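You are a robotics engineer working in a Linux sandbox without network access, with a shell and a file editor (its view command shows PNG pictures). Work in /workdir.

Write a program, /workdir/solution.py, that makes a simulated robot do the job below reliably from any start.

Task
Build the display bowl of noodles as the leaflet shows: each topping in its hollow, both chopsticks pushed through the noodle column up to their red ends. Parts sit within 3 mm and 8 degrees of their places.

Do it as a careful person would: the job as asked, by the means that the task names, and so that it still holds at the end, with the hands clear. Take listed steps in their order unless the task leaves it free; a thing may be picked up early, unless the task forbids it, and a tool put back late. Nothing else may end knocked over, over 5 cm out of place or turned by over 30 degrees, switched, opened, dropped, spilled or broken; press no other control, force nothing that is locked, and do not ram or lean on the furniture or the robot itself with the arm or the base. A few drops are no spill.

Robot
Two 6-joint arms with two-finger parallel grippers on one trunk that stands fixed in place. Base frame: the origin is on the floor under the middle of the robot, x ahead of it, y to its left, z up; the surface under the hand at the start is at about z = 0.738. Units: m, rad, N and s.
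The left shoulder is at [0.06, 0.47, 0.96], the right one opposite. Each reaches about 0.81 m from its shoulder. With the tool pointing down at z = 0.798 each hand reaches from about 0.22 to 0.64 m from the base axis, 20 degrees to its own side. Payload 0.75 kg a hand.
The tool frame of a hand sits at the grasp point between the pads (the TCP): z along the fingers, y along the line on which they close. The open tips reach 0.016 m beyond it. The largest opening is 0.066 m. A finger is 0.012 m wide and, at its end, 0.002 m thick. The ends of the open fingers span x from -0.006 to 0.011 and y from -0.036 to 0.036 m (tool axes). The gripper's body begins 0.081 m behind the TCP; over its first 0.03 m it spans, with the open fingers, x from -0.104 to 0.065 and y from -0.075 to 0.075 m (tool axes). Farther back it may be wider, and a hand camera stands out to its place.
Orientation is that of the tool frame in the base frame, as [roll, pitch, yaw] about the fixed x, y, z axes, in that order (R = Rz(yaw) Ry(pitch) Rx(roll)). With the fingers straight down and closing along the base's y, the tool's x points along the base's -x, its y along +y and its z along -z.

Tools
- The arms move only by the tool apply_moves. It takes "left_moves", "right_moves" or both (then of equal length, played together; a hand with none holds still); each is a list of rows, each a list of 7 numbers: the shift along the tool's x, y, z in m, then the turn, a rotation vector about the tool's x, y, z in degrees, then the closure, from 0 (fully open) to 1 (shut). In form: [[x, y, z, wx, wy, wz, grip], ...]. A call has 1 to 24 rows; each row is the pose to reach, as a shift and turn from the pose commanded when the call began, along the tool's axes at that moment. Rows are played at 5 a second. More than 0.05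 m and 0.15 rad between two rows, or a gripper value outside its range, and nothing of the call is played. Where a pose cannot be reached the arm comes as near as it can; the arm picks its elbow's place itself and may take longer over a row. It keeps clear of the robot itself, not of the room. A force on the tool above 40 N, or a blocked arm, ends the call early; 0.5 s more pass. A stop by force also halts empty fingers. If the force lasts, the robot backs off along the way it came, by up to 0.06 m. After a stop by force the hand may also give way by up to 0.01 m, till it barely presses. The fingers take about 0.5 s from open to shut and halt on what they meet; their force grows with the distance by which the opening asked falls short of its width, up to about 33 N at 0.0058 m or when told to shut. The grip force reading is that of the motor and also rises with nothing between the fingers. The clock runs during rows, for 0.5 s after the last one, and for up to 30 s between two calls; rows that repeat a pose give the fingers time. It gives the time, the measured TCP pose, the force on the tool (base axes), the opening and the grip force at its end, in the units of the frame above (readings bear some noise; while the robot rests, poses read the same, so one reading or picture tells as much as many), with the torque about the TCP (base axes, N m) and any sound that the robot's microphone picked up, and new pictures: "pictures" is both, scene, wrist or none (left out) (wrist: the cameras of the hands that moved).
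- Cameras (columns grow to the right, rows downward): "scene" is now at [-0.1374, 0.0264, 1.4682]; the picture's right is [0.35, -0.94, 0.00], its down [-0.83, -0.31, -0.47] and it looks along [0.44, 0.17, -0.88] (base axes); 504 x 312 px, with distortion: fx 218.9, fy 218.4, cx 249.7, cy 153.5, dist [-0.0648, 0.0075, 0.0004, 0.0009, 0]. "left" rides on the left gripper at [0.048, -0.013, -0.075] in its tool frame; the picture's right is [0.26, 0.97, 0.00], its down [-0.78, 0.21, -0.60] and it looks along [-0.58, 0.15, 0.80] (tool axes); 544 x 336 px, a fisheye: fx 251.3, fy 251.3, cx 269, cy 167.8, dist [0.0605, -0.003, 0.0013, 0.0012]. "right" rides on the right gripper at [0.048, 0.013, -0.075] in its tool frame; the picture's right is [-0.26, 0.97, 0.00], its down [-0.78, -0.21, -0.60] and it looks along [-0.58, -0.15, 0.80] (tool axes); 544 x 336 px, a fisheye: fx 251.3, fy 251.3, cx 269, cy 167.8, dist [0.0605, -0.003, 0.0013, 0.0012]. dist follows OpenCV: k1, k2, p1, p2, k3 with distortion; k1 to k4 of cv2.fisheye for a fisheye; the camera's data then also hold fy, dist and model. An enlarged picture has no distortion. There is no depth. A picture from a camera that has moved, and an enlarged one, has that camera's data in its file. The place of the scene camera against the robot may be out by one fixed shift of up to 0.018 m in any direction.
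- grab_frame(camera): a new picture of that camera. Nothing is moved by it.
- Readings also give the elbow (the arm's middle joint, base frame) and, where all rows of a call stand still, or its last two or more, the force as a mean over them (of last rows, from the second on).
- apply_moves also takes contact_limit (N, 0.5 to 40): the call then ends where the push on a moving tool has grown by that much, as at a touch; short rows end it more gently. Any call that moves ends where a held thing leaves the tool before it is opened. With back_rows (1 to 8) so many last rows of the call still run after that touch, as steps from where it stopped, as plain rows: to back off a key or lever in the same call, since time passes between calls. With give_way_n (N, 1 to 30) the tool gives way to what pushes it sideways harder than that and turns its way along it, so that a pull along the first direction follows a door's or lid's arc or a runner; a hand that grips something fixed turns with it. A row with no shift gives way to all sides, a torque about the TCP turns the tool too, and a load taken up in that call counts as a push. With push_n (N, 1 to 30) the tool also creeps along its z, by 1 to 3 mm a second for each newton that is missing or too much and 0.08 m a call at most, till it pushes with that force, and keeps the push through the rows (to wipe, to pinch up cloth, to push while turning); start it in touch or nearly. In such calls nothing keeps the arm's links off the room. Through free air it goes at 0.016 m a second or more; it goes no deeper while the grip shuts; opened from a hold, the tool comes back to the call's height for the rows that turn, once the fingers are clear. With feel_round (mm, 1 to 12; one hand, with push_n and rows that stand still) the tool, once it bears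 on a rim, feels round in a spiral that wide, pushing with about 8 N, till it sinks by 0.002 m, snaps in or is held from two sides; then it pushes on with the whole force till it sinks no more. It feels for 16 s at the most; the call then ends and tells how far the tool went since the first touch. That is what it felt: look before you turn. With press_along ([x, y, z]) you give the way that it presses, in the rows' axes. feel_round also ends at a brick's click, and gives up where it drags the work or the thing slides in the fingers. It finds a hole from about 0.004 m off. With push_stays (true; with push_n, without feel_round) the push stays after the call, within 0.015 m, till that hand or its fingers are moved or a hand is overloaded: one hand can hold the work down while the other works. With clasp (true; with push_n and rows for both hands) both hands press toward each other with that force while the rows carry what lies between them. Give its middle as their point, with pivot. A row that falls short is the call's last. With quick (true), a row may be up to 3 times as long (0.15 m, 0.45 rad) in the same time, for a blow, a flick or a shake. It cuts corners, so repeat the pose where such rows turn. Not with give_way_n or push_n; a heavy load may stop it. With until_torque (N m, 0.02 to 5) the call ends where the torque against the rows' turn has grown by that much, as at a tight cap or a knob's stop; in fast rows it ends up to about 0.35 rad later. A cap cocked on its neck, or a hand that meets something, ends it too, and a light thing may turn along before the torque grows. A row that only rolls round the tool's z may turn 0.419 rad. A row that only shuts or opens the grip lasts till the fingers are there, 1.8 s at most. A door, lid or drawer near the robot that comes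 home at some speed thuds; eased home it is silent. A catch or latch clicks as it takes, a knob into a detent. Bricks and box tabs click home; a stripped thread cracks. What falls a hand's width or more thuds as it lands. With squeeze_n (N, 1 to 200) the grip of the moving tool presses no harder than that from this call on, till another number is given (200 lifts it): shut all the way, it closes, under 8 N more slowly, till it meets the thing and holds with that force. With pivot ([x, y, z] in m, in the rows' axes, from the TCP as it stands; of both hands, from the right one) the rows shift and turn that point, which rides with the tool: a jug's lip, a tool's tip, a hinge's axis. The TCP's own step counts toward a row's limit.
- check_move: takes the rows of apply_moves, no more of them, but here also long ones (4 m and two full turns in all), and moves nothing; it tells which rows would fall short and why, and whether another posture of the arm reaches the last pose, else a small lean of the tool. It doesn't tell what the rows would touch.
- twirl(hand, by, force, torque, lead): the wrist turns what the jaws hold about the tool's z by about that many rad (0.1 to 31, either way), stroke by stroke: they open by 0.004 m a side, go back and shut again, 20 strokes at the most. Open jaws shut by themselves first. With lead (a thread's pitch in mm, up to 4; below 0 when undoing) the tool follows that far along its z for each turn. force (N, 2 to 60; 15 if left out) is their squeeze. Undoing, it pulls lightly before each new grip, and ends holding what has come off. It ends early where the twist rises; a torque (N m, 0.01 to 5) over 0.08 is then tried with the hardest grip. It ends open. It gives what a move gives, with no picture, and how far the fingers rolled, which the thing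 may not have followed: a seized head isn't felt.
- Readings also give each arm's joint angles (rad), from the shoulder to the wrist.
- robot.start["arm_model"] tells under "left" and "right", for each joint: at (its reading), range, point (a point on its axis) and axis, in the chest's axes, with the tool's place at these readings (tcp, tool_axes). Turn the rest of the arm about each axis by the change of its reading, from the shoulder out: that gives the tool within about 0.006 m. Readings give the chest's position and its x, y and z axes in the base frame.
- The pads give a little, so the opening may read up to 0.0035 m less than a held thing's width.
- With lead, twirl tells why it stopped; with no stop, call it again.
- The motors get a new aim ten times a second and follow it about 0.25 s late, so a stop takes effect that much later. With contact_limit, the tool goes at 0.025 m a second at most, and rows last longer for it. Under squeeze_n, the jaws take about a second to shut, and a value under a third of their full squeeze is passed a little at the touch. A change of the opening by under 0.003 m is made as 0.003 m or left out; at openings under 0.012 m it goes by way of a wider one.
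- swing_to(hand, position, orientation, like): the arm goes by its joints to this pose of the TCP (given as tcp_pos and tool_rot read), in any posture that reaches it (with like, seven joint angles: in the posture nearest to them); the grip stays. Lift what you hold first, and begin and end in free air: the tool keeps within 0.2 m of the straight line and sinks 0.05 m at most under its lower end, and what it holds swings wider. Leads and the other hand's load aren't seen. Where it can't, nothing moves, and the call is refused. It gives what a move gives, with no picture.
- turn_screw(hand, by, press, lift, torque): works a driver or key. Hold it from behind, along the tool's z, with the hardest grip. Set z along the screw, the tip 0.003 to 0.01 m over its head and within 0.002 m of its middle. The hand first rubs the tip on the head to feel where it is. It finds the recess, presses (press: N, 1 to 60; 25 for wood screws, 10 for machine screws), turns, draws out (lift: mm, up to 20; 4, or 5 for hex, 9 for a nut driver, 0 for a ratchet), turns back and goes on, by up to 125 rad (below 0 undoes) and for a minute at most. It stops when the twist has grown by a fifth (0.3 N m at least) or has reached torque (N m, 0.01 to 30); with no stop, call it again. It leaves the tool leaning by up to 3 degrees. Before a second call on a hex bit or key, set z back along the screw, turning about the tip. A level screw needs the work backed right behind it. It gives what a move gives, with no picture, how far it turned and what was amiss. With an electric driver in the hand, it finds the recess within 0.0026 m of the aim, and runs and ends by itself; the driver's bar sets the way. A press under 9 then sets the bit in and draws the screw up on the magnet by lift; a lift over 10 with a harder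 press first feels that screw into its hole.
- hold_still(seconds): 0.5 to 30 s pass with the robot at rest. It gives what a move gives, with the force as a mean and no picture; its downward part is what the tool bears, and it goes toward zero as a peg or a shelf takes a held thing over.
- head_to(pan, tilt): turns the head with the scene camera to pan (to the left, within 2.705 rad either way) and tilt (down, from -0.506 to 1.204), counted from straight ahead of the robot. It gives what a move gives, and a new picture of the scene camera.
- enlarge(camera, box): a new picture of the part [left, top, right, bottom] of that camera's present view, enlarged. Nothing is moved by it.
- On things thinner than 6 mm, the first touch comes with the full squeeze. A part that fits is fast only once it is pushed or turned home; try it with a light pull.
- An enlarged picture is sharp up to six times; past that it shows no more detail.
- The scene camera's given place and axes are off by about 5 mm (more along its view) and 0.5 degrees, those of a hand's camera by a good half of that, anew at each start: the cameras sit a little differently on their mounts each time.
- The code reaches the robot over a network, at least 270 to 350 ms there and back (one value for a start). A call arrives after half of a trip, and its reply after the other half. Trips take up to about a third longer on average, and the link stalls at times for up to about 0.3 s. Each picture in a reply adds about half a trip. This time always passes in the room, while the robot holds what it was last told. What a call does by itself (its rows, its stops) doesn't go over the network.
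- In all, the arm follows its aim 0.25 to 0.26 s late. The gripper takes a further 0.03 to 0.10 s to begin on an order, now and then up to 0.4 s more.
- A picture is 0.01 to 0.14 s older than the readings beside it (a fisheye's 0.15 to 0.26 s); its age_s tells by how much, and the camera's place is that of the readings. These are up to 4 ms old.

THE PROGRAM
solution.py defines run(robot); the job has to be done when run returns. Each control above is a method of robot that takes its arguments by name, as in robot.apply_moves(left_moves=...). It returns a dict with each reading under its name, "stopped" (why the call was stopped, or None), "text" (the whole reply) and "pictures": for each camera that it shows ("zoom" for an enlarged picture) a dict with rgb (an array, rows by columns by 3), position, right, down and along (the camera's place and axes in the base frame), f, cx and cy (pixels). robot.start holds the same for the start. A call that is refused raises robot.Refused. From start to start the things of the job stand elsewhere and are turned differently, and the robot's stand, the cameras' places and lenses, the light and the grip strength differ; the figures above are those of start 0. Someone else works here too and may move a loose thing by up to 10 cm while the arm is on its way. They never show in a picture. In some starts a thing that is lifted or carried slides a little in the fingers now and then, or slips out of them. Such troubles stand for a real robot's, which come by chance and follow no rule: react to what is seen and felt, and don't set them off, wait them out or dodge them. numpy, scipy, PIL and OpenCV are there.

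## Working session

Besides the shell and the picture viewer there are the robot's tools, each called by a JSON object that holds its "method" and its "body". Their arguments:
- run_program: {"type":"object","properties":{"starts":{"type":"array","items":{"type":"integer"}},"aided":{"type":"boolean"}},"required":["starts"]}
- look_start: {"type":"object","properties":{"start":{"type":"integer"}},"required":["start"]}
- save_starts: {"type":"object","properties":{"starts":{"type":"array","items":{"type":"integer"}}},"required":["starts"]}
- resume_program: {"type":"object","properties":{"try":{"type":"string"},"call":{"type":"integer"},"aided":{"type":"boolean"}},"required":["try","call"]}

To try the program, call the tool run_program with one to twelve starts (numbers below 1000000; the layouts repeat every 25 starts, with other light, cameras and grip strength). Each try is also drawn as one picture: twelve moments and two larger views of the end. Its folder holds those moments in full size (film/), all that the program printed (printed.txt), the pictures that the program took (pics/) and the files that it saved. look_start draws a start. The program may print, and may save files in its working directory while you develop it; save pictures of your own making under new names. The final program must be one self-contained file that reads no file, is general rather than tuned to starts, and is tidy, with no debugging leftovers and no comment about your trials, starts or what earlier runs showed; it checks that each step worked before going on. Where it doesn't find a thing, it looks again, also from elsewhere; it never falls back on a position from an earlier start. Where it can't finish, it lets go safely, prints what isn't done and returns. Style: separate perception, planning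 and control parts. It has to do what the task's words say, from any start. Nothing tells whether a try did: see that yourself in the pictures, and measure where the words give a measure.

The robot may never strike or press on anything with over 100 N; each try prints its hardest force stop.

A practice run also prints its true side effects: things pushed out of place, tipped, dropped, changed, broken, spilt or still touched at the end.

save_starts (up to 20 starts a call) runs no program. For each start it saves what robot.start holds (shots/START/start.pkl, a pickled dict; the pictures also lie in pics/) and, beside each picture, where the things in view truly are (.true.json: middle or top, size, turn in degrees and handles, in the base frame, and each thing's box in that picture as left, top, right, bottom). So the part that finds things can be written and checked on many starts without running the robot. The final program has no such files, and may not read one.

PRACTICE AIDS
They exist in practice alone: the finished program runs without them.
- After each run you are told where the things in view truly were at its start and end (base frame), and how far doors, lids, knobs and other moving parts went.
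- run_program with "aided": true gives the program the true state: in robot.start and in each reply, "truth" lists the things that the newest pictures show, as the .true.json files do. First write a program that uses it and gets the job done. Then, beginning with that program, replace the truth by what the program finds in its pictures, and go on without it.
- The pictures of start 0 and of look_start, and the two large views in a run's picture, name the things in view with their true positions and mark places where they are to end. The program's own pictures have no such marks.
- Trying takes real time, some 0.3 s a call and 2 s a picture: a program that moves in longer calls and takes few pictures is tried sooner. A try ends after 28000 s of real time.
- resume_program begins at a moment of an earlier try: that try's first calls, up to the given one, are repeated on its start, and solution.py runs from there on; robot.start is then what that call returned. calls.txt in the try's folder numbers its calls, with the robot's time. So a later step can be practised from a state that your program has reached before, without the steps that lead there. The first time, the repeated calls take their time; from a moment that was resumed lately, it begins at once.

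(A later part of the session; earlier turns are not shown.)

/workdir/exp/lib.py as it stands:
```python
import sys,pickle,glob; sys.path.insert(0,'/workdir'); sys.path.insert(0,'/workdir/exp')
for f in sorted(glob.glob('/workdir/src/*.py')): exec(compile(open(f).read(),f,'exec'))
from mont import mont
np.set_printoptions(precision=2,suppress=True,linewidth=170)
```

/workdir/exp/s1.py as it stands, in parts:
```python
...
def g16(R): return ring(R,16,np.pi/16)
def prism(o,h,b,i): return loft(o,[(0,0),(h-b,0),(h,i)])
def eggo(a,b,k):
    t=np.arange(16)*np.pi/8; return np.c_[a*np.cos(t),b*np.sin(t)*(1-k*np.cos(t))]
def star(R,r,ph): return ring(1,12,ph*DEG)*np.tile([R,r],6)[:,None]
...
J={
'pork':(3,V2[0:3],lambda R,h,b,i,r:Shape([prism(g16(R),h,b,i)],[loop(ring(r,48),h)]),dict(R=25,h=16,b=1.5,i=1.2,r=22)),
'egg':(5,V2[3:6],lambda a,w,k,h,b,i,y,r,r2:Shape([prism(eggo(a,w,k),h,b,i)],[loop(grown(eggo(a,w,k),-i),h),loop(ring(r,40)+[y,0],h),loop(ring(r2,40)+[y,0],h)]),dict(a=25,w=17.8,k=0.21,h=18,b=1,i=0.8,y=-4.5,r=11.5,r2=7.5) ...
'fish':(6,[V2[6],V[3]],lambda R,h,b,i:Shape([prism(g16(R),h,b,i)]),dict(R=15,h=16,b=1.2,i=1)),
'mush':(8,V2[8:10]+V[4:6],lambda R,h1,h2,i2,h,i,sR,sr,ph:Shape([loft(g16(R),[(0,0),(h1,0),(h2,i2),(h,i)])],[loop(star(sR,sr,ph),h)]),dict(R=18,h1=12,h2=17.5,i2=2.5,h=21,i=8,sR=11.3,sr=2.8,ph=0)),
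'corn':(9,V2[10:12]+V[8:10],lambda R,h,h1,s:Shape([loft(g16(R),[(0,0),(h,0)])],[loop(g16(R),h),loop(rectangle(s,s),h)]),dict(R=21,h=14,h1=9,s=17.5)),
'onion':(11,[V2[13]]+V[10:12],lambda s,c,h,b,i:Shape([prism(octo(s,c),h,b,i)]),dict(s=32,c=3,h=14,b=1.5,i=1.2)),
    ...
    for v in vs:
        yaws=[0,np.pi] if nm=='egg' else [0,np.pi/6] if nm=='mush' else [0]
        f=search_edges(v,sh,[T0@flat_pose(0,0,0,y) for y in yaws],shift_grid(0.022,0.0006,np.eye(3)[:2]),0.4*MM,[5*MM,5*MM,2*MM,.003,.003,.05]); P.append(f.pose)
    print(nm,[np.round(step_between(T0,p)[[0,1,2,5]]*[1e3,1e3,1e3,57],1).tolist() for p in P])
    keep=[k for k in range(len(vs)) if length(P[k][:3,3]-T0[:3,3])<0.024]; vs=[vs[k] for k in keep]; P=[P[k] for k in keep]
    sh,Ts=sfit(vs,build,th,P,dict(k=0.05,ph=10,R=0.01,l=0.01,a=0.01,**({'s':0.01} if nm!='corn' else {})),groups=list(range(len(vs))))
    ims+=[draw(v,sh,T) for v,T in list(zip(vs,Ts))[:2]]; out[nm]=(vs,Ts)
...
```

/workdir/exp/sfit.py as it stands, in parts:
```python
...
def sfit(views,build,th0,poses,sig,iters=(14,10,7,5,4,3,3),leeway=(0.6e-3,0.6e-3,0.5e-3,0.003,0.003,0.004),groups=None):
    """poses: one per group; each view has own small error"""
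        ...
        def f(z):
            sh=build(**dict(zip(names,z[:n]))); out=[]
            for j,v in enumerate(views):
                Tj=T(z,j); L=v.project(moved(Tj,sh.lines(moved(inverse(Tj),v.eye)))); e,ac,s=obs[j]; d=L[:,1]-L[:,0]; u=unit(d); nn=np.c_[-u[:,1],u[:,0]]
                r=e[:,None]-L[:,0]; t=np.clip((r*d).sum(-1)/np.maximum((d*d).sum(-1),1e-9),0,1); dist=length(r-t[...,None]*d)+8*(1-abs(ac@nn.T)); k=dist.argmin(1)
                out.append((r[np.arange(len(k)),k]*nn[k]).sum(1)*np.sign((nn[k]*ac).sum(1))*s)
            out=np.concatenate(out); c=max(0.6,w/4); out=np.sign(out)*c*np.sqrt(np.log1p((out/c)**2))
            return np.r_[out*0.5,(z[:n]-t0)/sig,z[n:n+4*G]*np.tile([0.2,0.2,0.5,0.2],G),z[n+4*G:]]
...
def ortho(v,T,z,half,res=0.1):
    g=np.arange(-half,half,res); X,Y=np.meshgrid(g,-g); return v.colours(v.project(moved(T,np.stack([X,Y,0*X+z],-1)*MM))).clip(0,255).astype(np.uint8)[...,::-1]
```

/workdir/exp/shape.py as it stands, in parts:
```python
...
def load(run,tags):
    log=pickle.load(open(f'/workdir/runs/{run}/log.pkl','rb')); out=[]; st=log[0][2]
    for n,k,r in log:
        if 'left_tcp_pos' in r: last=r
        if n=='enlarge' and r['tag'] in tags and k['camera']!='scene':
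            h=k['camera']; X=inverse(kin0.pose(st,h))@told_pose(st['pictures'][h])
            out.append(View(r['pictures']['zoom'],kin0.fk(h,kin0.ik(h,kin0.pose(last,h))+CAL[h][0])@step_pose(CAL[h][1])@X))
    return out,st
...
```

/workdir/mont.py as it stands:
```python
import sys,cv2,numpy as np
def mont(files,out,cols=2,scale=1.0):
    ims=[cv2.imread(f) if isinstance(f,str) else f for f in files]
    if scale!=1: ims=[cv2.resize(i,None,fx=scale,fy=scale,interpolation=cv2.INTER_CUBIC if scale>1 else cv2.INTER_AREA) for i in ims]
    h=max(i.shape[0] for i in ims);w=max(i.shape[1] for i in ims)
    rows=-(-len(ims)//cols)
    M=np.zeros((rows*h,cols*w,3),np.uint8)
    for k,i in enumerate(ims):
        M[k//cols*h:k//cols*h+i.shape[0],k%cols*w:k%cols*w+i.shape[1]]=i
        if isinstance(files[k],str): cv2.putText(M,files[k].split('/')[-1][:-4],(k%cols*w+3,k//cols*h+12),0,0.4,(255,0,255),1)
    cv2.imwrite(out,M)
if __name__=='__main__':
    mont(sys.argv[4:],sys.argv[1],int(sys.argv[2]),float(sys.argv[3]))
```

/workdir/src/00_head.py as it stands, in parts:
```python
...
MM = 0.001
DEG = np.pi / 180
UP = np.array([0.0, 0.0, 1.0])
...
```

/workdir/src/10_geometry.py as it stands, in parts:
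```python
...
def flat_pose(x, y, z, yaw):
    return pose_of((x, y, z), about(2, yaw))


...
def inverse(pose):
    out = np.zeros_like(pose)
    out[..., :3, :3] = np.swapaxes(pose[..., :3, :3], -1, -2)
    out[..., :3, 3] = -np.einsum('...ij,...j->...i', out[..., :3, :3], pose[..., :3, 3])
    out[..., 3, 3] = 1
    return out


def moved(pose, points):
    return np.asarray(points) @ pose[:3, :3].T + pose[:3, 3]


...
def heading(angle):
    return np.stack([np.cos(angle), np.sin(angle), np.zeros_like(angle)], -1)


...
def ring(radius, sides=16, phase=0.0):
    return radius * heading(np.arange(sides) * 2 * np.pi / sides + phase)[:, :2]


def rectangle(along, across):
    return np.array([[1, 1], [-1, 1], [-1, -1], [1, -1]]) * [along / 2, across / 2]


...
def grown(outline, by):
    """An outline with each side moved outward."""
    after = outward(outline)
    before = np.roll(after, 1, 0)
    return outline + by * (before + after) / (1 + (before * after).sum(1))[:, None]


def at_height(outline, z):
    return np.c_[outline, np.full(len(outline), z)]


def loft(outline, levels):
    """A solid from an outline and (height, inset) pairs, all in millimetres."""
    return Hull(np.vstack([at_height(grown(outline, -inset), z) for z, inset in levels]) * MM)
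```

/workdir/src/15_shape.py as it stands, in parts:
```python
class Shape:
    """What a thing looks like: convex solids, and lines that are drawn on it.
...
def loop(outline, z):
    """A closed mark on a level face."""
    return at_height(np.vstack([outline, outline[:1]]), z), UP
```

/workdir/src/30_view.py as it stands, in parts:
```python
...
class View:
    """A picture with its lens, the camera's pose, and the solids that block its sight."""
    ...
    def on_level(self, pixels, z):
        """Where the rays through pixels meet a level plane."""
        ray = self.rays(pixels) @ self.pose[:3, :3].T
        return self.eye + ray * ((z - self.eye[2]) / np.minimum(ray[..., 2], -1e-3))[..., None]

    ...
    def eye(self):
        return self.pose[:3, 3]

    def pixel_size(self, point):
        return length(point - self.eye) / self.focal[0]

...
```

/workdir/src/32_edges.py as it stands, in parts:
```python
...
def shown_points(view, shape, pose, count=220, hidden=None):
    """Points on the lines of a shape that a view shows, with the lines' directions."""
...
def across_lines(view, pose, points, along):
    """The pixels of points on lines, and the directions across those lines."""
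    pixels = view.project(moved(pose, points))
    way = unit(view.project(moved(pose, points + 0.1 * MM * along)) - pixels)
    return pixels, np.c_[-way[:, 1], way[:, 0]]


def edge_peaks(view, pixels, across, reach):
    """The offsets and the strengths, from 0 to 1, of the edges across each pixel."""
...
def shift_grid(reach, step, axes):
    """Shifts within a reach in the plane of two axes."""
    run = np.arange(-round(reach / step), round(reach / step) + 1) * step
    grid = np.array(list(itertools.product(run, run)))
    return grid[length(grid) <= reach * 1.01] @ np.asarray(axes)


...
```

View /workdir/pics/a.png

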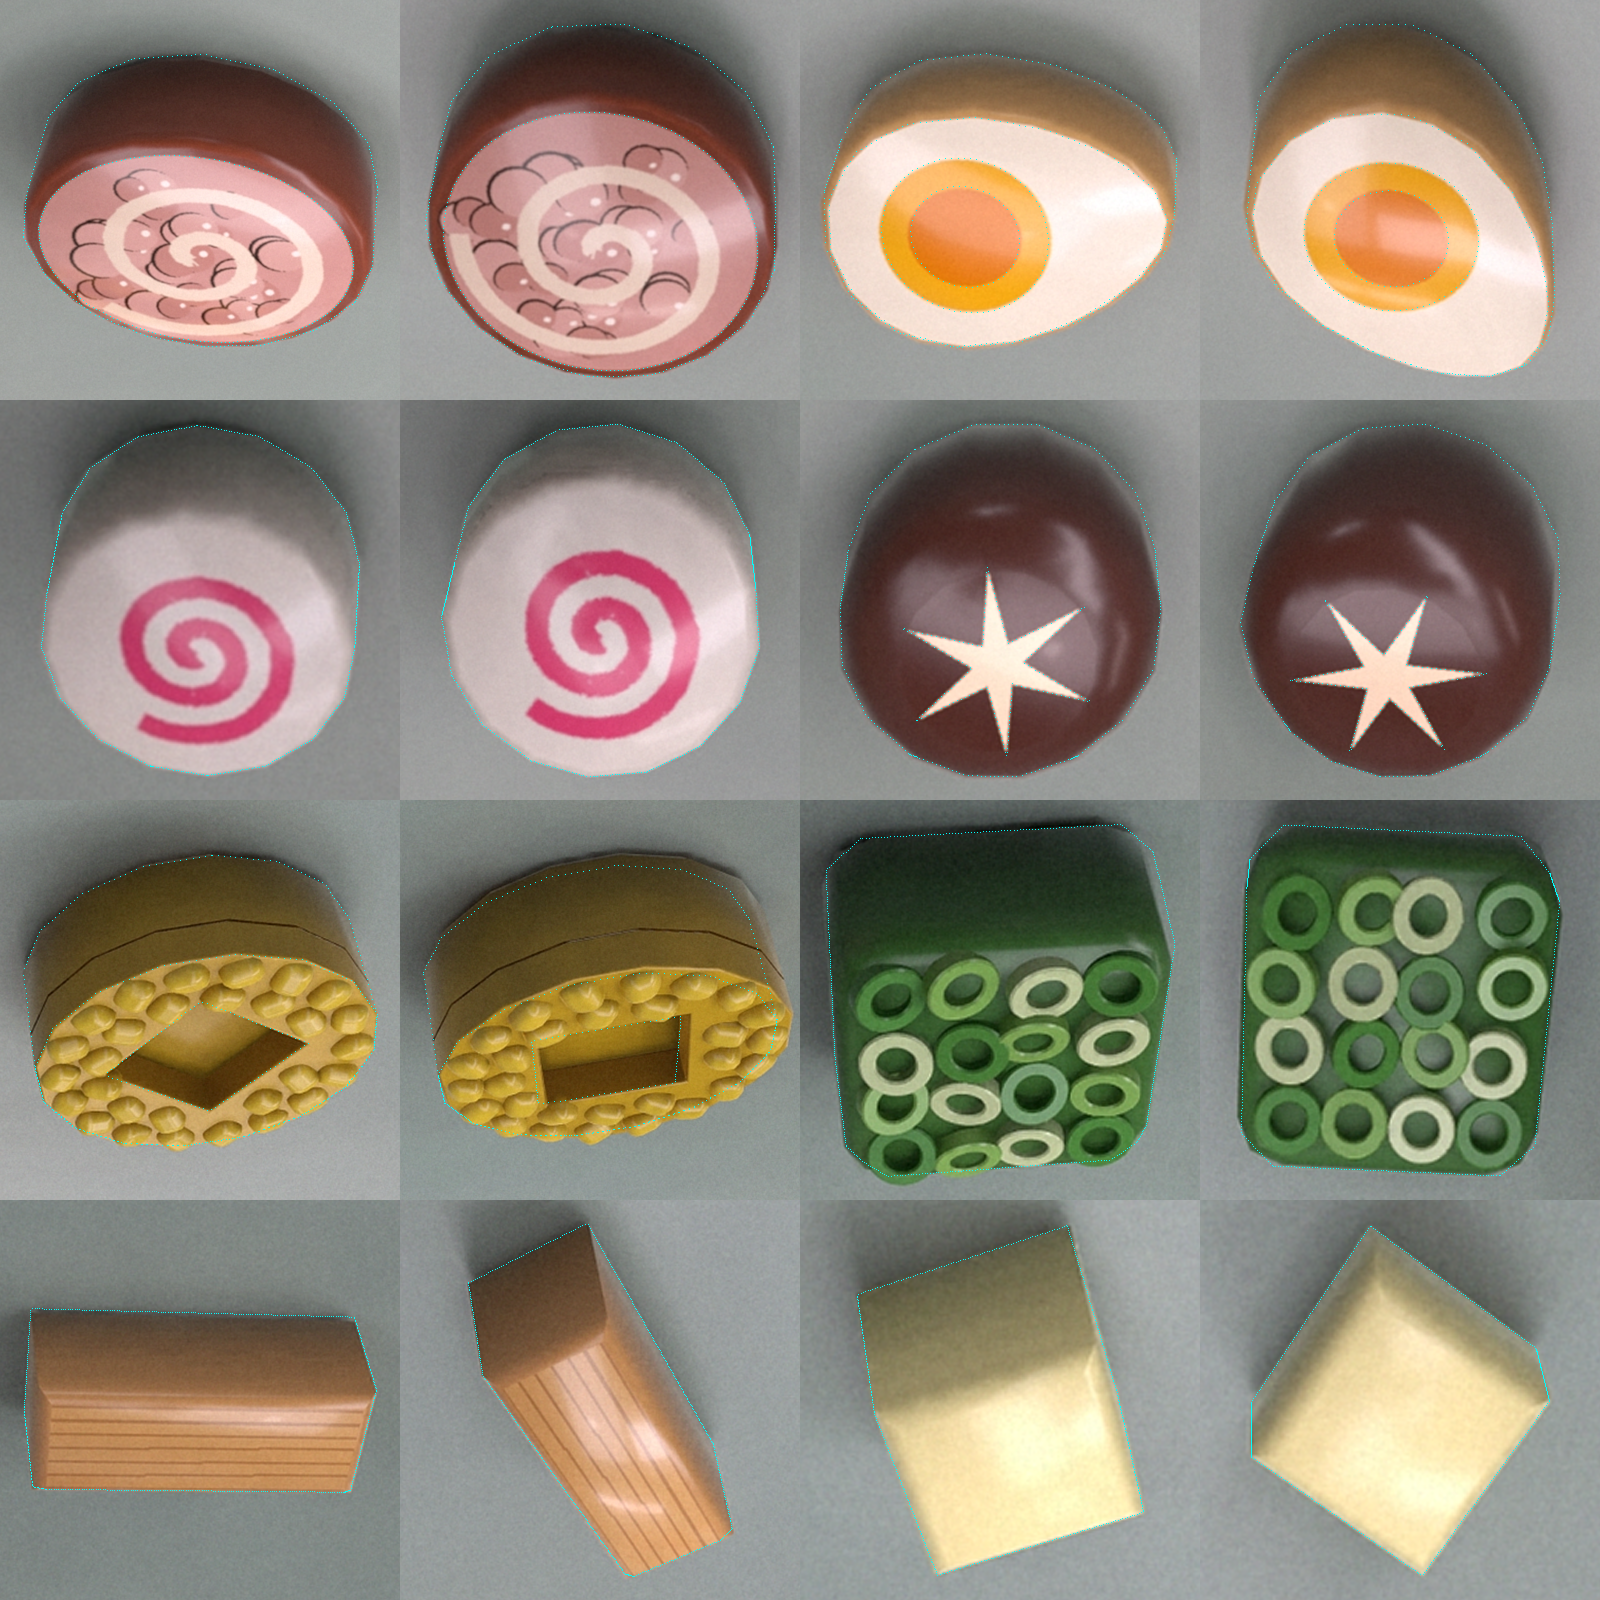

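```bash
cd /workdir && cat > exp/s2.py <<'E'
exec(open('/workdir/exp/sfit.py').read())
def get(nm): return [(View(dict(rgb=r,f=f[0],fy=f[1],cx=c[0],cy=c[1]),P),T) for r,f,c,P,T in pickle.load(open(f'/tmp/fit_{nm}.pkl','rb'))]
def spiral(r0,r1,turns,ph,n=70,off=0,t0=0):
    t=np.linspace(t0,1,n); return (r0+(r1-r0)*t+off)[:,None]*heading(ph*DEG+turns*2*np.pi*(t-1))[:,:2]
ims=[]
for nm,k,z,half in (('pork',3,15.62,26),('fish',1,15.6,16),('egg',2,17.4,26),('onion',1,16,18)):
    v,T=get(nm)[k]; im=ortho(v,T,z,half,half/200).copy()
    for x in range(-20,21,10): p=int(200+x*200/half); cv2.line(im,(p,195),(p,205),(255,0,0)); cv2.line(im,(195,p),(205,p),(255,0,0))
    ims.append(im)
    if nm in('pork','fish'):
        g=np.arange(-half,half,half/200); f=im.astype(float)
        m=(f[...,1]/f[...,2]<0.6) if nm=='fish' else (f[...,1]/f[...,2]>0.83)
        for a in (0,45,90,135,180,225,270,315):
            r=np.arange(0,half-1,0.05); p=r[:,None]*heading(np.array(a*DEG))[:2]; s=m[(200-p[:,1]*200/half).round().astype(int),(200+p[:,0]*200/half).round().astype(int)]
            print(nm,a,r[1:][s[1:]!=s[:-1]])
    if nm=='egg':
        im2=ortho(v,T,z,26,0.05); m=(im2[...,0]>175)|(im2[...,2].astype(int)-im2[...,0]>110); m=cv2.morphologyEx(m.astype(np.uint8),cv2.MORPH_OPEN,np.ones((5,5)))
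        c=max(cv2.findContours(m,0,1)[0],key=cv2.contourArea); c=cv2.approxPolyDP(cv2.convexHull(c),2.2,True)[:,0]; print((c*[0.05,-0.05]+[-26,26]).T)
mont(ims,'pics/a.png',4,1)
E
python3 exp/s2.py
```

```text
pork 0 [ 8.    9.85  9.95 11.   17.9  19.85 20.   20.5  24.15]
pork 45 [ 4.    4.35  6.9   9.7  16.65 19.4  24.2 ]
pork 90 [ 5.55  8.65 15.45 18.15 24.15]
pork 135 [ 0.85  1.95  4.7   7.45 14.25 17.2  24.55]
pork 180 [ 3.35  6.35 13.1  15.8  24.8 ]
pork 225 [ 1.6   4.9  11.7  14.45]
pork 270 [ 0.75  3.6  10.5  13.2  17.1  17.5 ]
pork 315 [ 1.05  2.5   9.15 12.05 24.75]
fish 0 [3.25 5.35 7.65 9.9 ]
fish 45 [2.8  4.7  7.3  9.15]
fish 90 [2.3  4.45 6.7  8.95]
fish 135 [2.1  4.15 6.4  8.55]
fish 180 [0.45 3.6  6.   8.15]
fish 225 [0.1  2.8  5.15 7.2 ]
fish 270 [0.45 2.   4.25 6.45]
fish 315 [ 0.2   1.45  3.8   5.65  8.   10.25]
[[-22.8  -22.05 -19.15 -14.15  -7.65   0.2    7.55  14.05  19.5   22.75  23.9   23.9   22.65  19.4   13.9    7.45   0.35  -7.65 -14.2  -19.45 -22.65 -23.25 -23.75]
 [  5.2    7.    11.5   15.05  16.85  16.7   14.9   12.05   8.2    4.35   0.3   -0.15  -4.3   -8.1  -12.   -14.9  -16.7  -16.9  -15.2  -11.4   -6.15  -3.35  -0.15]]/workdir/exp/s2.py:12: RuntimeWarning: invalid value encountered in divide
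  m=(f[...,1]/f[...,2]<0.6) if nm=='fish' else (f[...,1]/f[...,2]>0.83)
```

```bash
cd /workdir && python3 - <<'E'
s=open('exp/s1.py').read()
s=s.replace("t=np.arange(16)*np.pi/8;","t=np.arange(20)*np.pi/10;")
s=s.replace("J={","""def spiral(r0,p,w,z,lo=-50,hi=560):
    t=np.arange(lo,hi,10)*DEG; return [(at_height((r0+s*w/2-p*t/2/np.pi)[:,None]*heading(t)[:,:2],z),UP) for s in (1,-1)]
J={""")
s=s.replace("lambda R,h,b,i,r:Shape([prism(g16(R),h,b,i)],[loop(ring(r,48),h)]),dict(R=25,h=16,b=1.5,i=1.2,r=22))","lambda R,h,b,i,r,r0,p,w:Shape([prism(g16(R),h,b,i)],[loop(ring(r,48),h)]+spiral(r0,p,w,h)),dict(R=25,h=15.7,b=1.2,i=1.2,r=22.3,r0=19.2,p=9.65,w=2.8))")
s=s.replace("lambda R,h,b,i:Shape([prism(g16(R),h,b,i)]),dict(R=15,h=16,b=1.2,i=1))","lambda R,h,b,i,r0,p,w:Shape([prism(g16(R),h,b,i)],spiral(r0,p,w,h,hi=480)),dict(R=15,h=15.7,b=1.2,i=1,r0=8.75,p=4.4,w=2.1))")
s=s.replace("lambda a,w,k,h,b,i,y,r,r2:Shape([prism(eggo(a,w,k),h,b,i)],[loop(grown(eggo(a,w,k),-i),h)","lambda a,w,k,h,b,i,y,r,r2,sx,sy:Shape([prism(eggo(a,w,k),h,b,i)],[loop(eggo(a*sx/25,w*sy/17.8,k),h)").replace("r=11.5,r2=7.5","r=11.75,r2=7.7,sx=23.9,sy=16.7")
s=s.replace("yaws=[0,np.pi] if nm=='egg' else [0,np.pi/6] if nm=='mush' else [0]","yaws=[0]").replace("shift_grid(0.022,0.0006,np.eye(3)[:2])","shift_grid(0.006,0.0004,np.eye(3)[:2])+(i>8)*np.array([0.007,0.009,0.002])")
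s=s.replace("[5*MM,5*MM,2*MM,.003,.003,.05]","[5*MM,5*MM,2*MM,.006,.006,.05]").replace("groups=list","leeway=(0.6e-3,0.6e-3,0.5e-3,0.008,0.008,0.004),groups=list")
s=s.replace("[loop(g16(R),h),loop(rectangle(s,s),h)]","[loop(g16(R),h),loop(rectangle(s,s),h),loop(rectangle(s,s),h1)]").replace("h=14,h1=9","h=14.6,h1=9.5")
s=s.replace("lambda R,h1,h2,i2,h,i,sR,sr,ph:Shape([loft(g16(R),[(0,0),(h1,0),(h2,i2),(h,i)])],[loop(star(sR,sr,ph),h)]),dict(R=18,h1=12,h2=17.5,i2=2.5,h=21,i=8,sR=11.3,sr=2.8,ph=0)","lambda R,h1,h2,i2,h,sR,sr:Shape([loft(g16(R),[(0,0),(h1,0),(h2,i2),(h,6)])],[loop(star(sR,sr,0),h)]),dict(R=18,h1=13.5,h2=17.5,i2=2.2,h=20.5,sR=11.3,sr=2.8)")
s=s.replace("\n    print(nm,[np.round","\n    print(nm,end=' ');([np.round")
open('exp/s1.py','w').write(s)
E
time python3 exp/s1.py pork egg fish mush corn onion bamboo butter
```

```text
pork R=25.00(0.01)  h=15.61(0.17)  b=1.08(0.13)  i=1.11(0.17)  r=22.37(0.05)  r0=19.29(0.05)  p=9.70(0.05)  w=3.00(0.04) | pose [ 0.56  0.12 -0.11  0.93  0.37  0.43 -0.46  1.35 -0.09  0.41 -0.37  0.65  0.34  0.31 -0.36  0.94] med 0.2610903332468554
egg a=25.00(0.01)  w=17.99(0.11)  k=0.20(0.01)  h=16.81(0.27)  b=0.98(0.31)  i=0.80(1.00)  y=-4.47(0.09)  r=11.73(0.07)  r2=7.65(0.09)  sx=23.91(0.09)  sy=16.75(0.09) | pose [-0.06 -0.18  0.88 -0.1   0.47 -0.33  0.5  -0.05  0.69  0.31  0.39  0.  ] med 0.11573999033808849
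fish R=15.00(0.01)  h=14.82(0.24)  b=1.14(0.16)  i=1.00(1.00)  r0=8.89(0.05)  p=4.49(0.06)  w=2.25(0.05) | pose [ 0.22 -0.12  0.51 -0.53  0.    0.27  1.14 -0.58] med 0.16227480715721795
mush R=18.00(0.01)  h1=13.46(0.23)  h2=17.03(0.52)  i2=2.07(0.35)  h=19.76(0.18)  sR=11.36(0.22)  sr=2.77(0.05) | pose [-0.02  0.32  0.9   0.02  0.06  0.07  0.59  0.    0.04  0.21  0.58  0.02 -0.01  0.29  0.84  0.08] med 0.14528102982685467
corn R=21.00(0.01)  h=14.55(0.08)  h1=9.50(1.00)  s=17.66(0.05) | pose [ 0.26  0.06  0.3  -0.05  0.7  -5.34  1.99  2.    0.3   0.14  0.26  0.06  0.22  0.14  0.11 -0.08] med 0.24964930325115903
onion s=32.00(0.01)  c=3.64(0.12)  h=15.26(0.34)  b=3.16(0.35)  i=1.70(0.22) | pose [ 0.03  3.08  1.37 -0.57 -0.27  0.24  1.23  0.41 -0.64  0.24  1.51  0.3 ] med 0.526563428923022
bamboo l=40.00(0.01)  w=15.00(0.08)  h=16.70(0.45)  b=2.15(0.44)  i=1.57(0.39) | pose [-0.23  1.05  1.74  0.05 -1.12  0.39  1.54 -0.17 -1.   -0.44  1.84  0.25] med 0.24062077906719753
butter s=16.00(0.01)  h=15.14(0.71)  b=1.68(0.70)  i=1.53(1.00) | pose [-0.14  0.07  1.19  0.1   0.39  0.39  2.42  0.02  0.98  0.4   2.86  0.54] med 0.09649054283023764
real	0m55.424s
user	1m8.613s
sys	0m0.428s
```

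```bash
cd /workdir && cat exp/geo.py exp/geo2.py exp/fr.py | head -70; cat > /tmp/v.py <<'E'
import sys,pickle; sys.path.insert(0,'/workdir/exp'); sys.path.insert(0,'/workdir')
from vis0 import *; from mont import mont
views,Ts0,sc=pickle.load(open('exp/ba7.pkl','rb'))
print([(i,v['h'][0],v['zoom'],v['n'],np.round(v['T'][:3,3],2).tolist()) for i,v in enumerate(views)]); print(vars(views[0]['c']).keys())
E
python3 /tmp/v.py
```

```text
import sys; sys.path.insert(0,'/workdir/exp'); sys.path.insert(0,'/workdir')
from vis0 import *; from mont import mont
from scipy.ndimage import map_coordinates
views,Ts0,sc=pickle.load(open('exp/ba7.pkl','rb'))
views=[v for v in views if v['n']>18]+[dict(c=c,T=Ts0,zoom=True) for c in sc[:4]]
def edges(c,T,P,Nn,w,sign,ch=1,n=41,minstep=25):
    t=np.linspace(-w,w,n); Q=P[:,None]+Nn[:,None]*t[None,:,None]; uv=c.proj(Q,T)
    H,W=c.rgb.shape[:2]; ok=((uv>2)&(uv<[W-3,H-3])).all((1,2))
    g=(c.rgb[...,ch]/255.)**1.0*255
    v=map_coordinates(g,[uv[...,1],uv[...,0]],order=3,mode='nearest'); d=np.gradient(v,axis=1)*sign
    k=np.clip(d.argmax(1),1,n-2); r=np.arange(len(P)); a,b,cc=d[r,k-1],d[r,k],d[r,k+1]; off=(a-cc)/(2*(a-2*b+cc)-1e-9)
    ok&=(k>2)&(k<n-3)&((v[:,-1]-v[:,0])*sign>minstep)
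    tt=t[k]+np.clip(off,-1,1)*(t[1]-t[0]); return ok,c.proj(P+Nn*tt[:,None],T),v
# rim
a=np.linspace(0,2*np.pi,192,endpoint=False); E=np.c_[np.cos(a),np.sin(a),0*a]
x=np.array([0,0,0.135,0.013])
for w in (0.008,0.003,0.002):
    obs=[]
    for v in views:
        P=E*x[2]+[x[0],x[1],x[3]]; ok,uv,pr=edges(v['c'],v['T'],P,E,w,-1); ok&=pr.max(1)>200
        ok&=((P-v['T'][:3,3])*E).sum(1)>0.0
        obs.append((v,uv[ok]))
    def f(x): return np.concatenate([np.linalg.norm(v['c'].hit(uv,x[3],v['T'])[:,:2]-x[:2],axis=1)-x[2] for v,uv in obs if len(uv)])*1000
    s=least_squares(f,x,loss='cauchy',f_scale=0.3,x_scale=0.001); x=s.x; print('rim',x*1000,np.median(abs(s.fun)),len(s.fun))
res=0.0002; st=[]
for v in views:
    im,ok=v['c'].ortho(v['T'],0.13,res,c=x[:2]); g=im.astype(np.float32); g[~ok]=np.nan; g[cv2.dilate((cv2.blur(im[...,0],(41,41))<62).astype(np.uint8),np.ones((41,41)))>0]=np.nan
    if v['zoom'] or v['n']>70: st.append(g[...,0].astype(np.float16))
M=np.nanmedian(np.array(st,np.float32),0); M=np.nan_to_num(M).astype(np.uint8); cv2.imwrite('pics/a.png',M); pickle.dump(x,open('exp/rim.pkl','wb'))
import sys; sys.path.insert(0,'/workdir/exp'); sys.path.insert(0,'/workdir')
from vis0 import *
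np.set_printoptions(precision=2,suppress=True,linewidth=170)
M=cv2.imread('exp/bowlmap.png',0); x=pickle.load(open('exp/rim.pkl','rb')); sc=0.135/x[2]; res=0.2*sc; print(sc,x[3]*sc)
up=cv2.resize(cv2.GaussianBlur(M,(0,0),1),None,fx=3,fy=3,interpolation=cv2.INTER_CUBIC)
m=cv2.morphologyEx((up<150).astype(np.uint8),cv2.MORPH_OPEN,cv2.getStructuringElement(cv2.MORPH_ELLIPSE,(27,27)))
out=[]
for c in cv2.findContours(m,cv2.RETR_EXTERNAL,cv2.CHAIN_APPROX_NONE)[0]:
    p=(c[:,0]+0.5)/3-0.5; P=(np.c_[p[:,0]-650,650-p[:,1]]*res).astype(np.float32); mo=cv2.moments(P)
    if mo['m00']<100 or np.hypot(*P.mean(0))>115: continue
    cc=np.array([mo['m10'],mo['m01']])/mo['m00']; r=np.linalg.norm(P-cc,axis=1); rect=cv2.minAreaRect(P)
    print(cc,'polar',np.array([np.hypot(*cc),np.degrees(np.arctan2(cc[1],cc[0]))]),'req %.2f'%np.sqrt(mo['m00']/np.pi),np.array([r.min(),r.max()]),np.array(rect[1]),'%.1f'%rect[2],'ax %.1f'%np.degrees(0.5*np.arctan2(2*mo['mu11'],mo['mu20']-mo['mu02'])))
    out.append((cc,P))
pickle.dump(out,open('exp/holl.pkl','wb'))
from kin0 import fk,q6,pose
views,Ts0,scn=pickle.load(open('exp/ba7.pkl','rb')); log=pickle.load(open('runs/005_start7/log.pkl','rb'))
B=T_of([0.395,0.059,0.822-x[3]*sc,0,0,np.pi/2])
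def fix(T): T=T.copy(); T[:3,3]=(T[:3,3]-[x[0],x[1],0])*sc; return B@T
print('scene',v_of(inv(scn[0].T)@fix(Ts0))*[1e3,1e3,1e3,57.3,57.3,57.3], (fix(Ts0)-scn[0].T)[:3,3]*1000)
D=[]
for v in views:
    if v['zoom'] or v['n']<20: continue
    h=v['h']; r=log[v['i']-1][2]; P=pose(r,h); X=inv(P)@v['c'].T; Tt=fix(v['T'])@inv(X)
    print(h[0],q6(r,h),(Tt-P)[:3,3]*1000,v_of(inv(P)@Tt)[3:]*57.3); D.append((h,q6(r,h),P,X,Tt))
pickle.dump(D,open('exp/arm7.pkl','wb'))
import sys; sys.path.insert(0,'/workdir/exp')
from vis0 import *; from kin0 import *
np.set_printoptions(precision=1,suppress=True,linewidth=170,formatter={'float':lambda x:'%5.1f'%x})
log=pickle.load(open('runs/005_start7/log.pkl','rb'))
C=None;n=0
for nm,k,r in log:
    if r.get('tag')=='bowl' and nm=='hold_still':
        print('swing',h[0],(ik(h,pose(r,h))-ik(h,C))*1000, np.sign(ik(h,C)-qp)) if n%3==0 else 0; n+=1; qp=ik(h,C)
    if nm=='swing_to':
        h=k['hand']; C=np.eye(4); C[:3,:3]=Rot.from_euler('xyz',k['orientation']).as_matrix(); C[:3,3]=k['position']; q0=ik(h,C)
        if n==0: qp=q0
    if r.get('tag')=='small' and nm=='apply_moves' and h=='left':
        C=C@T_of(k[h+'_moves'][-1][:6]); qc=ik(h,C); q=ik(h,pose(r,h)); print((qc-q0)*1000,(q-q0)*1000,(q-qc)*1000)
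[(0, 'l', False, 89, [0.03, -0.07, 0.15]), (1, 'l', True, 20, [0.03, -0.07, 0.15]), (2, 'l', False, 94, [-0.0, 0.02, 0.2]), (3, 'l', True, 24, [-0.0, 0.02, 0.2]), (4, 'l', True, 4, [0.0, -0.04, 0.19]), (5, 'l', False, 85, [0.07, 0.03, 0.14]), (6, 'l', False, 21, [0.02, 0.04, 0.22]), (7, 'l', False, 53, [-0.01, 0.03, 0.17]), (8, 'l', False, 108, [0.1, 0.05, 0.22]), (9, 'l', False, 74, [0.01, 0.03, 0.19]), (10, 'l', False, 132, [0.07, 0.12, 0.22]), (11, 'l', False, 119, [-0.1, 0.06, 0.2]), (12, 'l', False, 74, [0.01, 0.04, 0.16]), (13, 'l', False, 139, [0.13, 0.0, 0.18]), (14, 'l', False, 143, [0.14, -0.02, 0.2]), (15, 'l', False, 70, [0.07, -0.07, 0.22]), (16, 'r', False, 71, [-0.03, 0.09, 0.2]), (17, 'r', True, 38, [-0.03, 0.09, 0.2]), (18, 'r', False, 73, [-0.07, -0.02, 0.22]), (19, 'r', True, 8, [-0.07, -0.02, 0.22]), (20, 'r', False, 33, [-0.08, -0.0, 0.15]), (21, 'r', True, 7, [-0.08, -0.0, 0.15]), (22, 'r', False, 20, [-0.03, 0.01, 0.17]), (23, 'r', False, 57, [-0.1, -0.09, 0.17]), (24, 'r', False, 81, [-0.05, 0.12, 0.16]), (25, 'r', False, 118, [-0.12, -0.07, 0.16]), (26, 'r', False, 112, [-0.08, 0.06, 0.17]), (27, 'r', False, 96, [-0.09, -0.09, 0.2]), (28, 'r', False, 126, [-0.14, 0.05, 0.22]), (29, 'r', False, 57, [-0.04, 0.03, 0.22]), (30, 'r', False, 115, [0.01, 0.11, 0.18]), (31, 'r', False, 110, [-0.08, 0.02, 0.2]), (32, 'r', False, 86, [-0.1, 0.04, 0.17])]
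dict_keys(['rgb', 'f', 'c', 'model', 'k', 'T'])
```

```bash
cd /workdir && cat > exp/s3.py <<'E'
exec(open('/workdir/exp/sfit.py').read())
import vis0
views,Ts0,scn=pickle.load(open('exp/ba7.pkl','rb')); x=pickle.load(open('exp/rim.pkl','rb')); sc=0.135/x[2]
def fix(T): T=T.copy(); T[:3,3]=(T[:3,3]-[x[0],x[1],0])*sc; return T
def mk(c,T): f=np.broadcast_to(c.f,2); return View(dict(rgb=c.rgb,f=f[0],fy=f[1],cx=c.c[0],cy=c.c[1],model=c.model,dist=c.k),fix(T))
VV=[mk(v['c'],v['T']) for v in views if v['zoom'] and v['n']>=7]; RAW=[mk(v['c'],v['T']) for v in views if not v['zoom'] and v['n']>60]; SC=[mk(c,Ts0) for c in scn]
if __name__=='__main__': mont([v.rgb[...,::-1] for v in VV[:3]],'pics/a.png',3,1)
E
python3 exp/s3.py
```

```text
(no output)
```

View /workdir/pics/a.png

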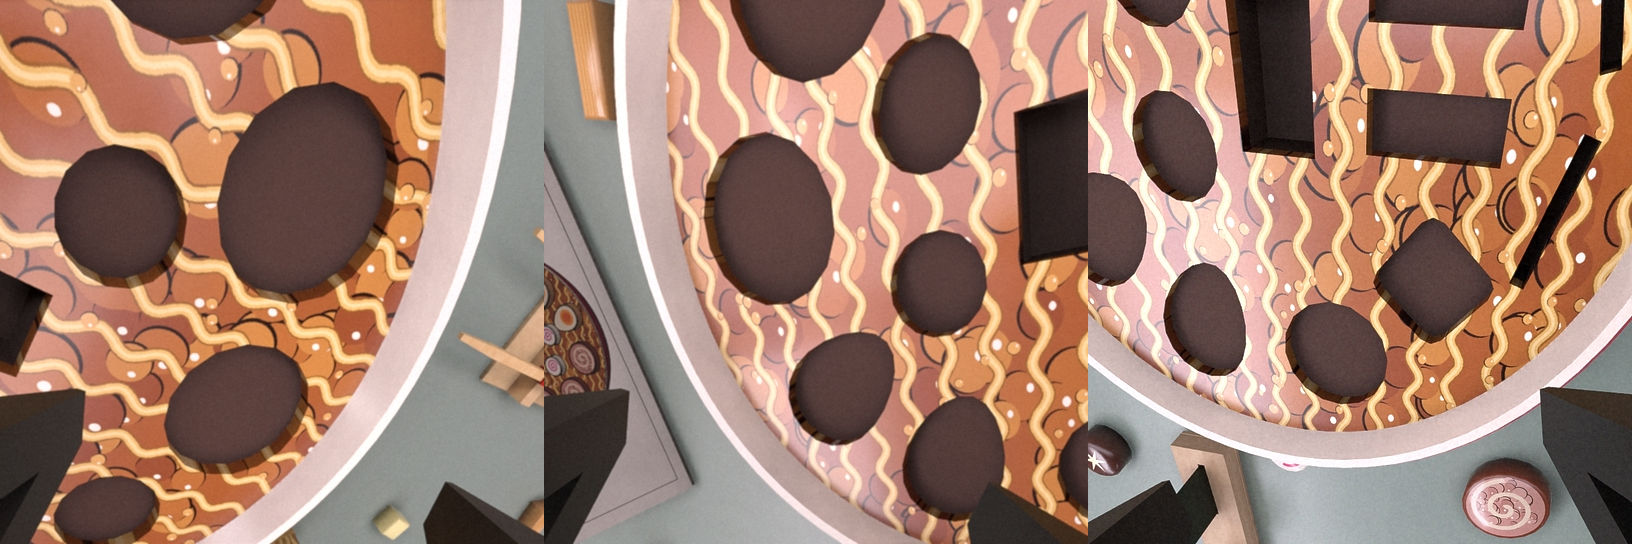

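```bash
cd /workdir && cat > exp/s4.py <<'E'
__name__='x'; exec(open('/workdir/exp/s3.py').read())
def g16(R): return ring(R,16,np.pi/16)
def eggo(a,b,k):
    t=np.arange(20)*np.pi/10; return np.c_[a*np.cos(t),b*np.sin(t)*(1-k*np.cos(t))]
def octo(s,c): h=s/2; return np.array([[h,h-c],[h-c,h],[c-h,h],[-h,h-c],[-h,c-h],[c-h,-h],[h-c,-h],[h,c-h]])
E=eggo(25,18,0.2)
H=[('pork',g16(25),-86.9,6,None),('pork',g16(25),-66.9,-56.2,None),('pork',g16(25),-9.1,-87,None),('fish',g16(15),-26.2,-28.2,None),('fish',g16(15),20,-30.3,None),('egg',E,49.5,-71.1,124.4),('egg',E,80.7,-31.4,159),('corn',g16(21),85.6,26,None),('mush',g16(18),-65.1,61,None),('onion',octo(32,3.6),52.4,62.1,50),
('bam',rectangle(40,15),-22,58.1,90),('bam',rectangle(40,15),8,58.1,90),('sea',rectangle(42,4),28,96.5,-16),('sea',rectangle(42,4),-28,96.5,16),('col',rectangle(36,24),0,8,0)]
print(len(SC),[round(v.pixel_size(np.zeros(3))*1e3,2) for v in SC])
views=VV+SC[:4]+RAW
for nm,o,x0,y0,yaw in H:
    best=None
    for y in ([yaw] if yaw is not None else [0,7.5,15]):
        z=np.array([x0,y0,y,0.5]); T=lambda z:flat_pose(z[0]*MM,z[1]*MM,0,z[2]*DEG)
        for it in range(4):
            sh=Shape([],[loop(grown(o,z[3]),0)]); A=[];b=[];W=[]
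            for v in views:
                p,a=shown_points(v,sh,T(z),100)
                if len(p)<10: continue
                px,ac=across_lines(v,T(z),p,a); s=v.pixel_size(T(z)[:3,3])/MM; w=max(2,(1.5 if it==0 else 0.8)/s); off,st=edge_peaks(v,px,ac,w); k=st.argmax(1); i=np.arange(len(k))
                n=np.c_[a[:,1],-a[:,0],0*a[:,0]]; ok=(st[i,k]>0.6)&((v.eye-moved(T(z),p))@T(z)[:3,:3]*n).sum(1).__gt__(-0.05)
                q=moved(inverse(T(z)),v.on_level(px+ac*off[i,k][:,None],0)); d=((q-p)*n).sum(1)/MM; nw=n@T(z)[:3,:3].T
                A.append(np.c_[nw[:,:2],np.cross(p/MM,n)[:,2]*DEG,np.ones(len(p))][ok]); b.append(d[ok]); W.append(np.full(ok.sum(),0.2/max(s,0.2)))
            A,b,W=map(np.concatenate,(A,b,W)); r=least_squares(lambda u:(A@u-b)*W,np.zeros(4),loss='cauchy',f_scale=0.06); z=z+r.x
        e=np.median(abs(r.fun))
        if best is None or e<best[0]: best=(e,z,len(b))
    print(nm,best[1],round(best[0],3),best[2],'polar',np.array([np.hypot(*best[1][:2]),np.degrees(np.arctan2(best[1][1],best[1][0]))]))
E
python3 exp/s4.py
```

```text
16 [np.float64(0.52), np.float64(0.53), np.float64(0.52), np.float64(0.53), np.float64(0.68), np.float64(0.66), np.float64(0.66), np.float64(0.69), np.float64(0.67), np.float64(0.65), np.float64(0.66), np.float64(0.68), np.float64(0.67), np.float64(0.66), np.float64(0.66), np.float64(0.68)]
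pork [-87.18   5.96  18.48   0.93] 0.037 1186 polar [ 87.38 176.09]
pork [-67.04 -56.22  -4.75   0.95] 0.036 1257 polar [  87.49 -140.02]
pork [ -9.39 -86.94  16.36   0.89] 0.035 1353 polar [ 87.44 -96.16]
fish [-26.19 -28.27   6.     0.62] 0.043 1778 polar [  38.54 -132.82]
fish [ 19.98 -30.3    6.62   0.59] 0.039 1598 polar [ 36.29 -56.6 ]
egg [ 49.44 -70.97 124.87   0.5 ] 0.037 1469 polar [ 86.49 -55.13]
egg [ 80.53 -31.15 159.15   0.43] 0.044 1386 polar [ 86.35 -21.15]
corn [85.52 25.91 16.63  0.84] 0.028 1064 polar [89.36 16.85]
mush [-65.41  61.02   5.26   0.69] 0.035 1162 polar [ 89.46 136.99]
onion [52.28 62.3  49.76  0.49] 0.038 997 polar [81.33 50.  ]
bam [-22.14  58.19  89.95   0.53] 0.022 1141 polar [ 62.26 110.83]
bam [ 7.98 58.26 90.05  0.51] 0.023 1353 polar [58.81 82.2 ]
sea [ 27.58  96.61 -16.21   0.48] 0.032 1051 polar [100.47  74.07]
sea [-27.59  96.62  16.15   0.43] 0.029 1218 polar [100.48 105.94]
col [-0.11  7.87 -0.12  0.52] 0.027 1851 polar [ 7.87 90.78]
```

```bash
cd /workdir
ls pics runs/002_start1/* runs/003_start1/pics runs/004_start1/pics | head -70
```

```text
pics:
a.png
b.png
lay.png
m_scene.png

runs/002_start1/pics:
000_left.json
000_left.png
000_right.json
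000_right.png
000_scene.json
000_scene.png

runs/003_start1/pics:
000_left.json
000_left.png
000_right.json
000_right.png
000_scene.json
000_scene.png
003_scene.json
003_scene.png
004_zoom.json
004_zoom.png
005_zoom.json
005_zoom.png
006_zoom.json
006_zoom.png
007_zoom.json
007_zoom.png
008_zoom.json
008_zoom.png
009_zoom.json
009_zoom.png
010_zoom.json
010_zoom.png
011_zoom.json
011_zoom.png

runs/004_start1/pics:
000_left.json
000_left.png
000_right.json
000_right.png
000_scene.json
000_scene.png
003_scene.json
003_scene.png
004_zoom.json
004_zoom.png
```

```bash
cd /workdir && ls runs/004_start1/pics | tail -n +11 | grep png | tr '\n' ' '; python3 mont.py pics/a.png 5 0.5 runs/003_start1/pics/*zoom.png runs/004_start1/pics/*zoom.png
```

```text
(no output)
```

View /workdir/pics/a.png

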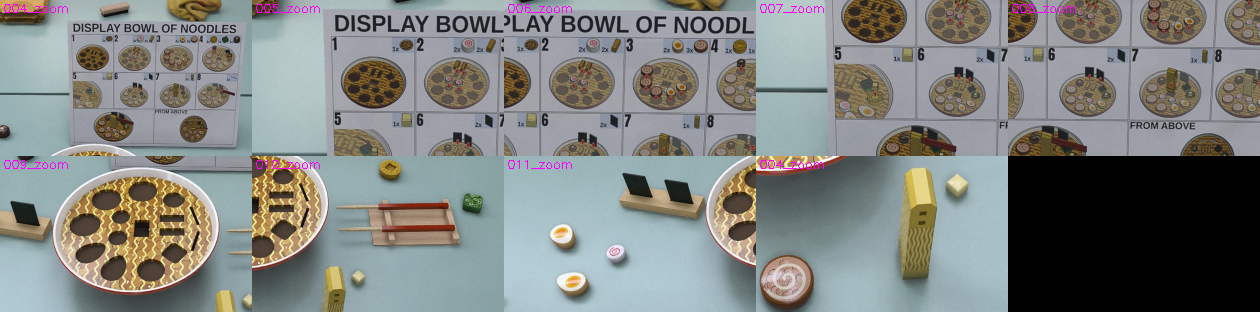

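```bash
cd /workdir && cat > /tmp/v.py <<'E'
exec(open('/workdir/exp/lib.py').read())
from collections import Counter
for r_ in ('005','006','007','008'):
    log=pickle.load(open(f'/workdir/runs/{r_}_start7/log.pkl','rb'))
    print(r_,Counter((r.get('tag'),k.get('camera')) for n,k,r in log if n=='enlarge'))
    ims=[r['pictures']['zoom']['rgb'][...,::-1] for n,k,r in log if n=='enlarge' and 'leaf' in str(r['tag'])]
    if ims: mont(ims,'pics/a.png',3,1); print('saved',r_,len(ims))
E
python3 /tmp/v.py
```

```text
005 Counter({('scene', 'scene'): 16, ('bowl', 'left'): 3, ('bowl', 'right'): 3})
006 Counter({('part', 'left'): 8, ('part', 'right'): 8, ('grip', 'scene'): 2, ('grip', 'right'): 1})
007 Counter({('chop', 'right'): 3, ('col', 'right'): 2, ('col', 'left'): 1})
008 Counter({('grip', 'scene'): 12, ('leaf', 'left'): 4, ('side', 'left'): 1})
saved 008 4
```

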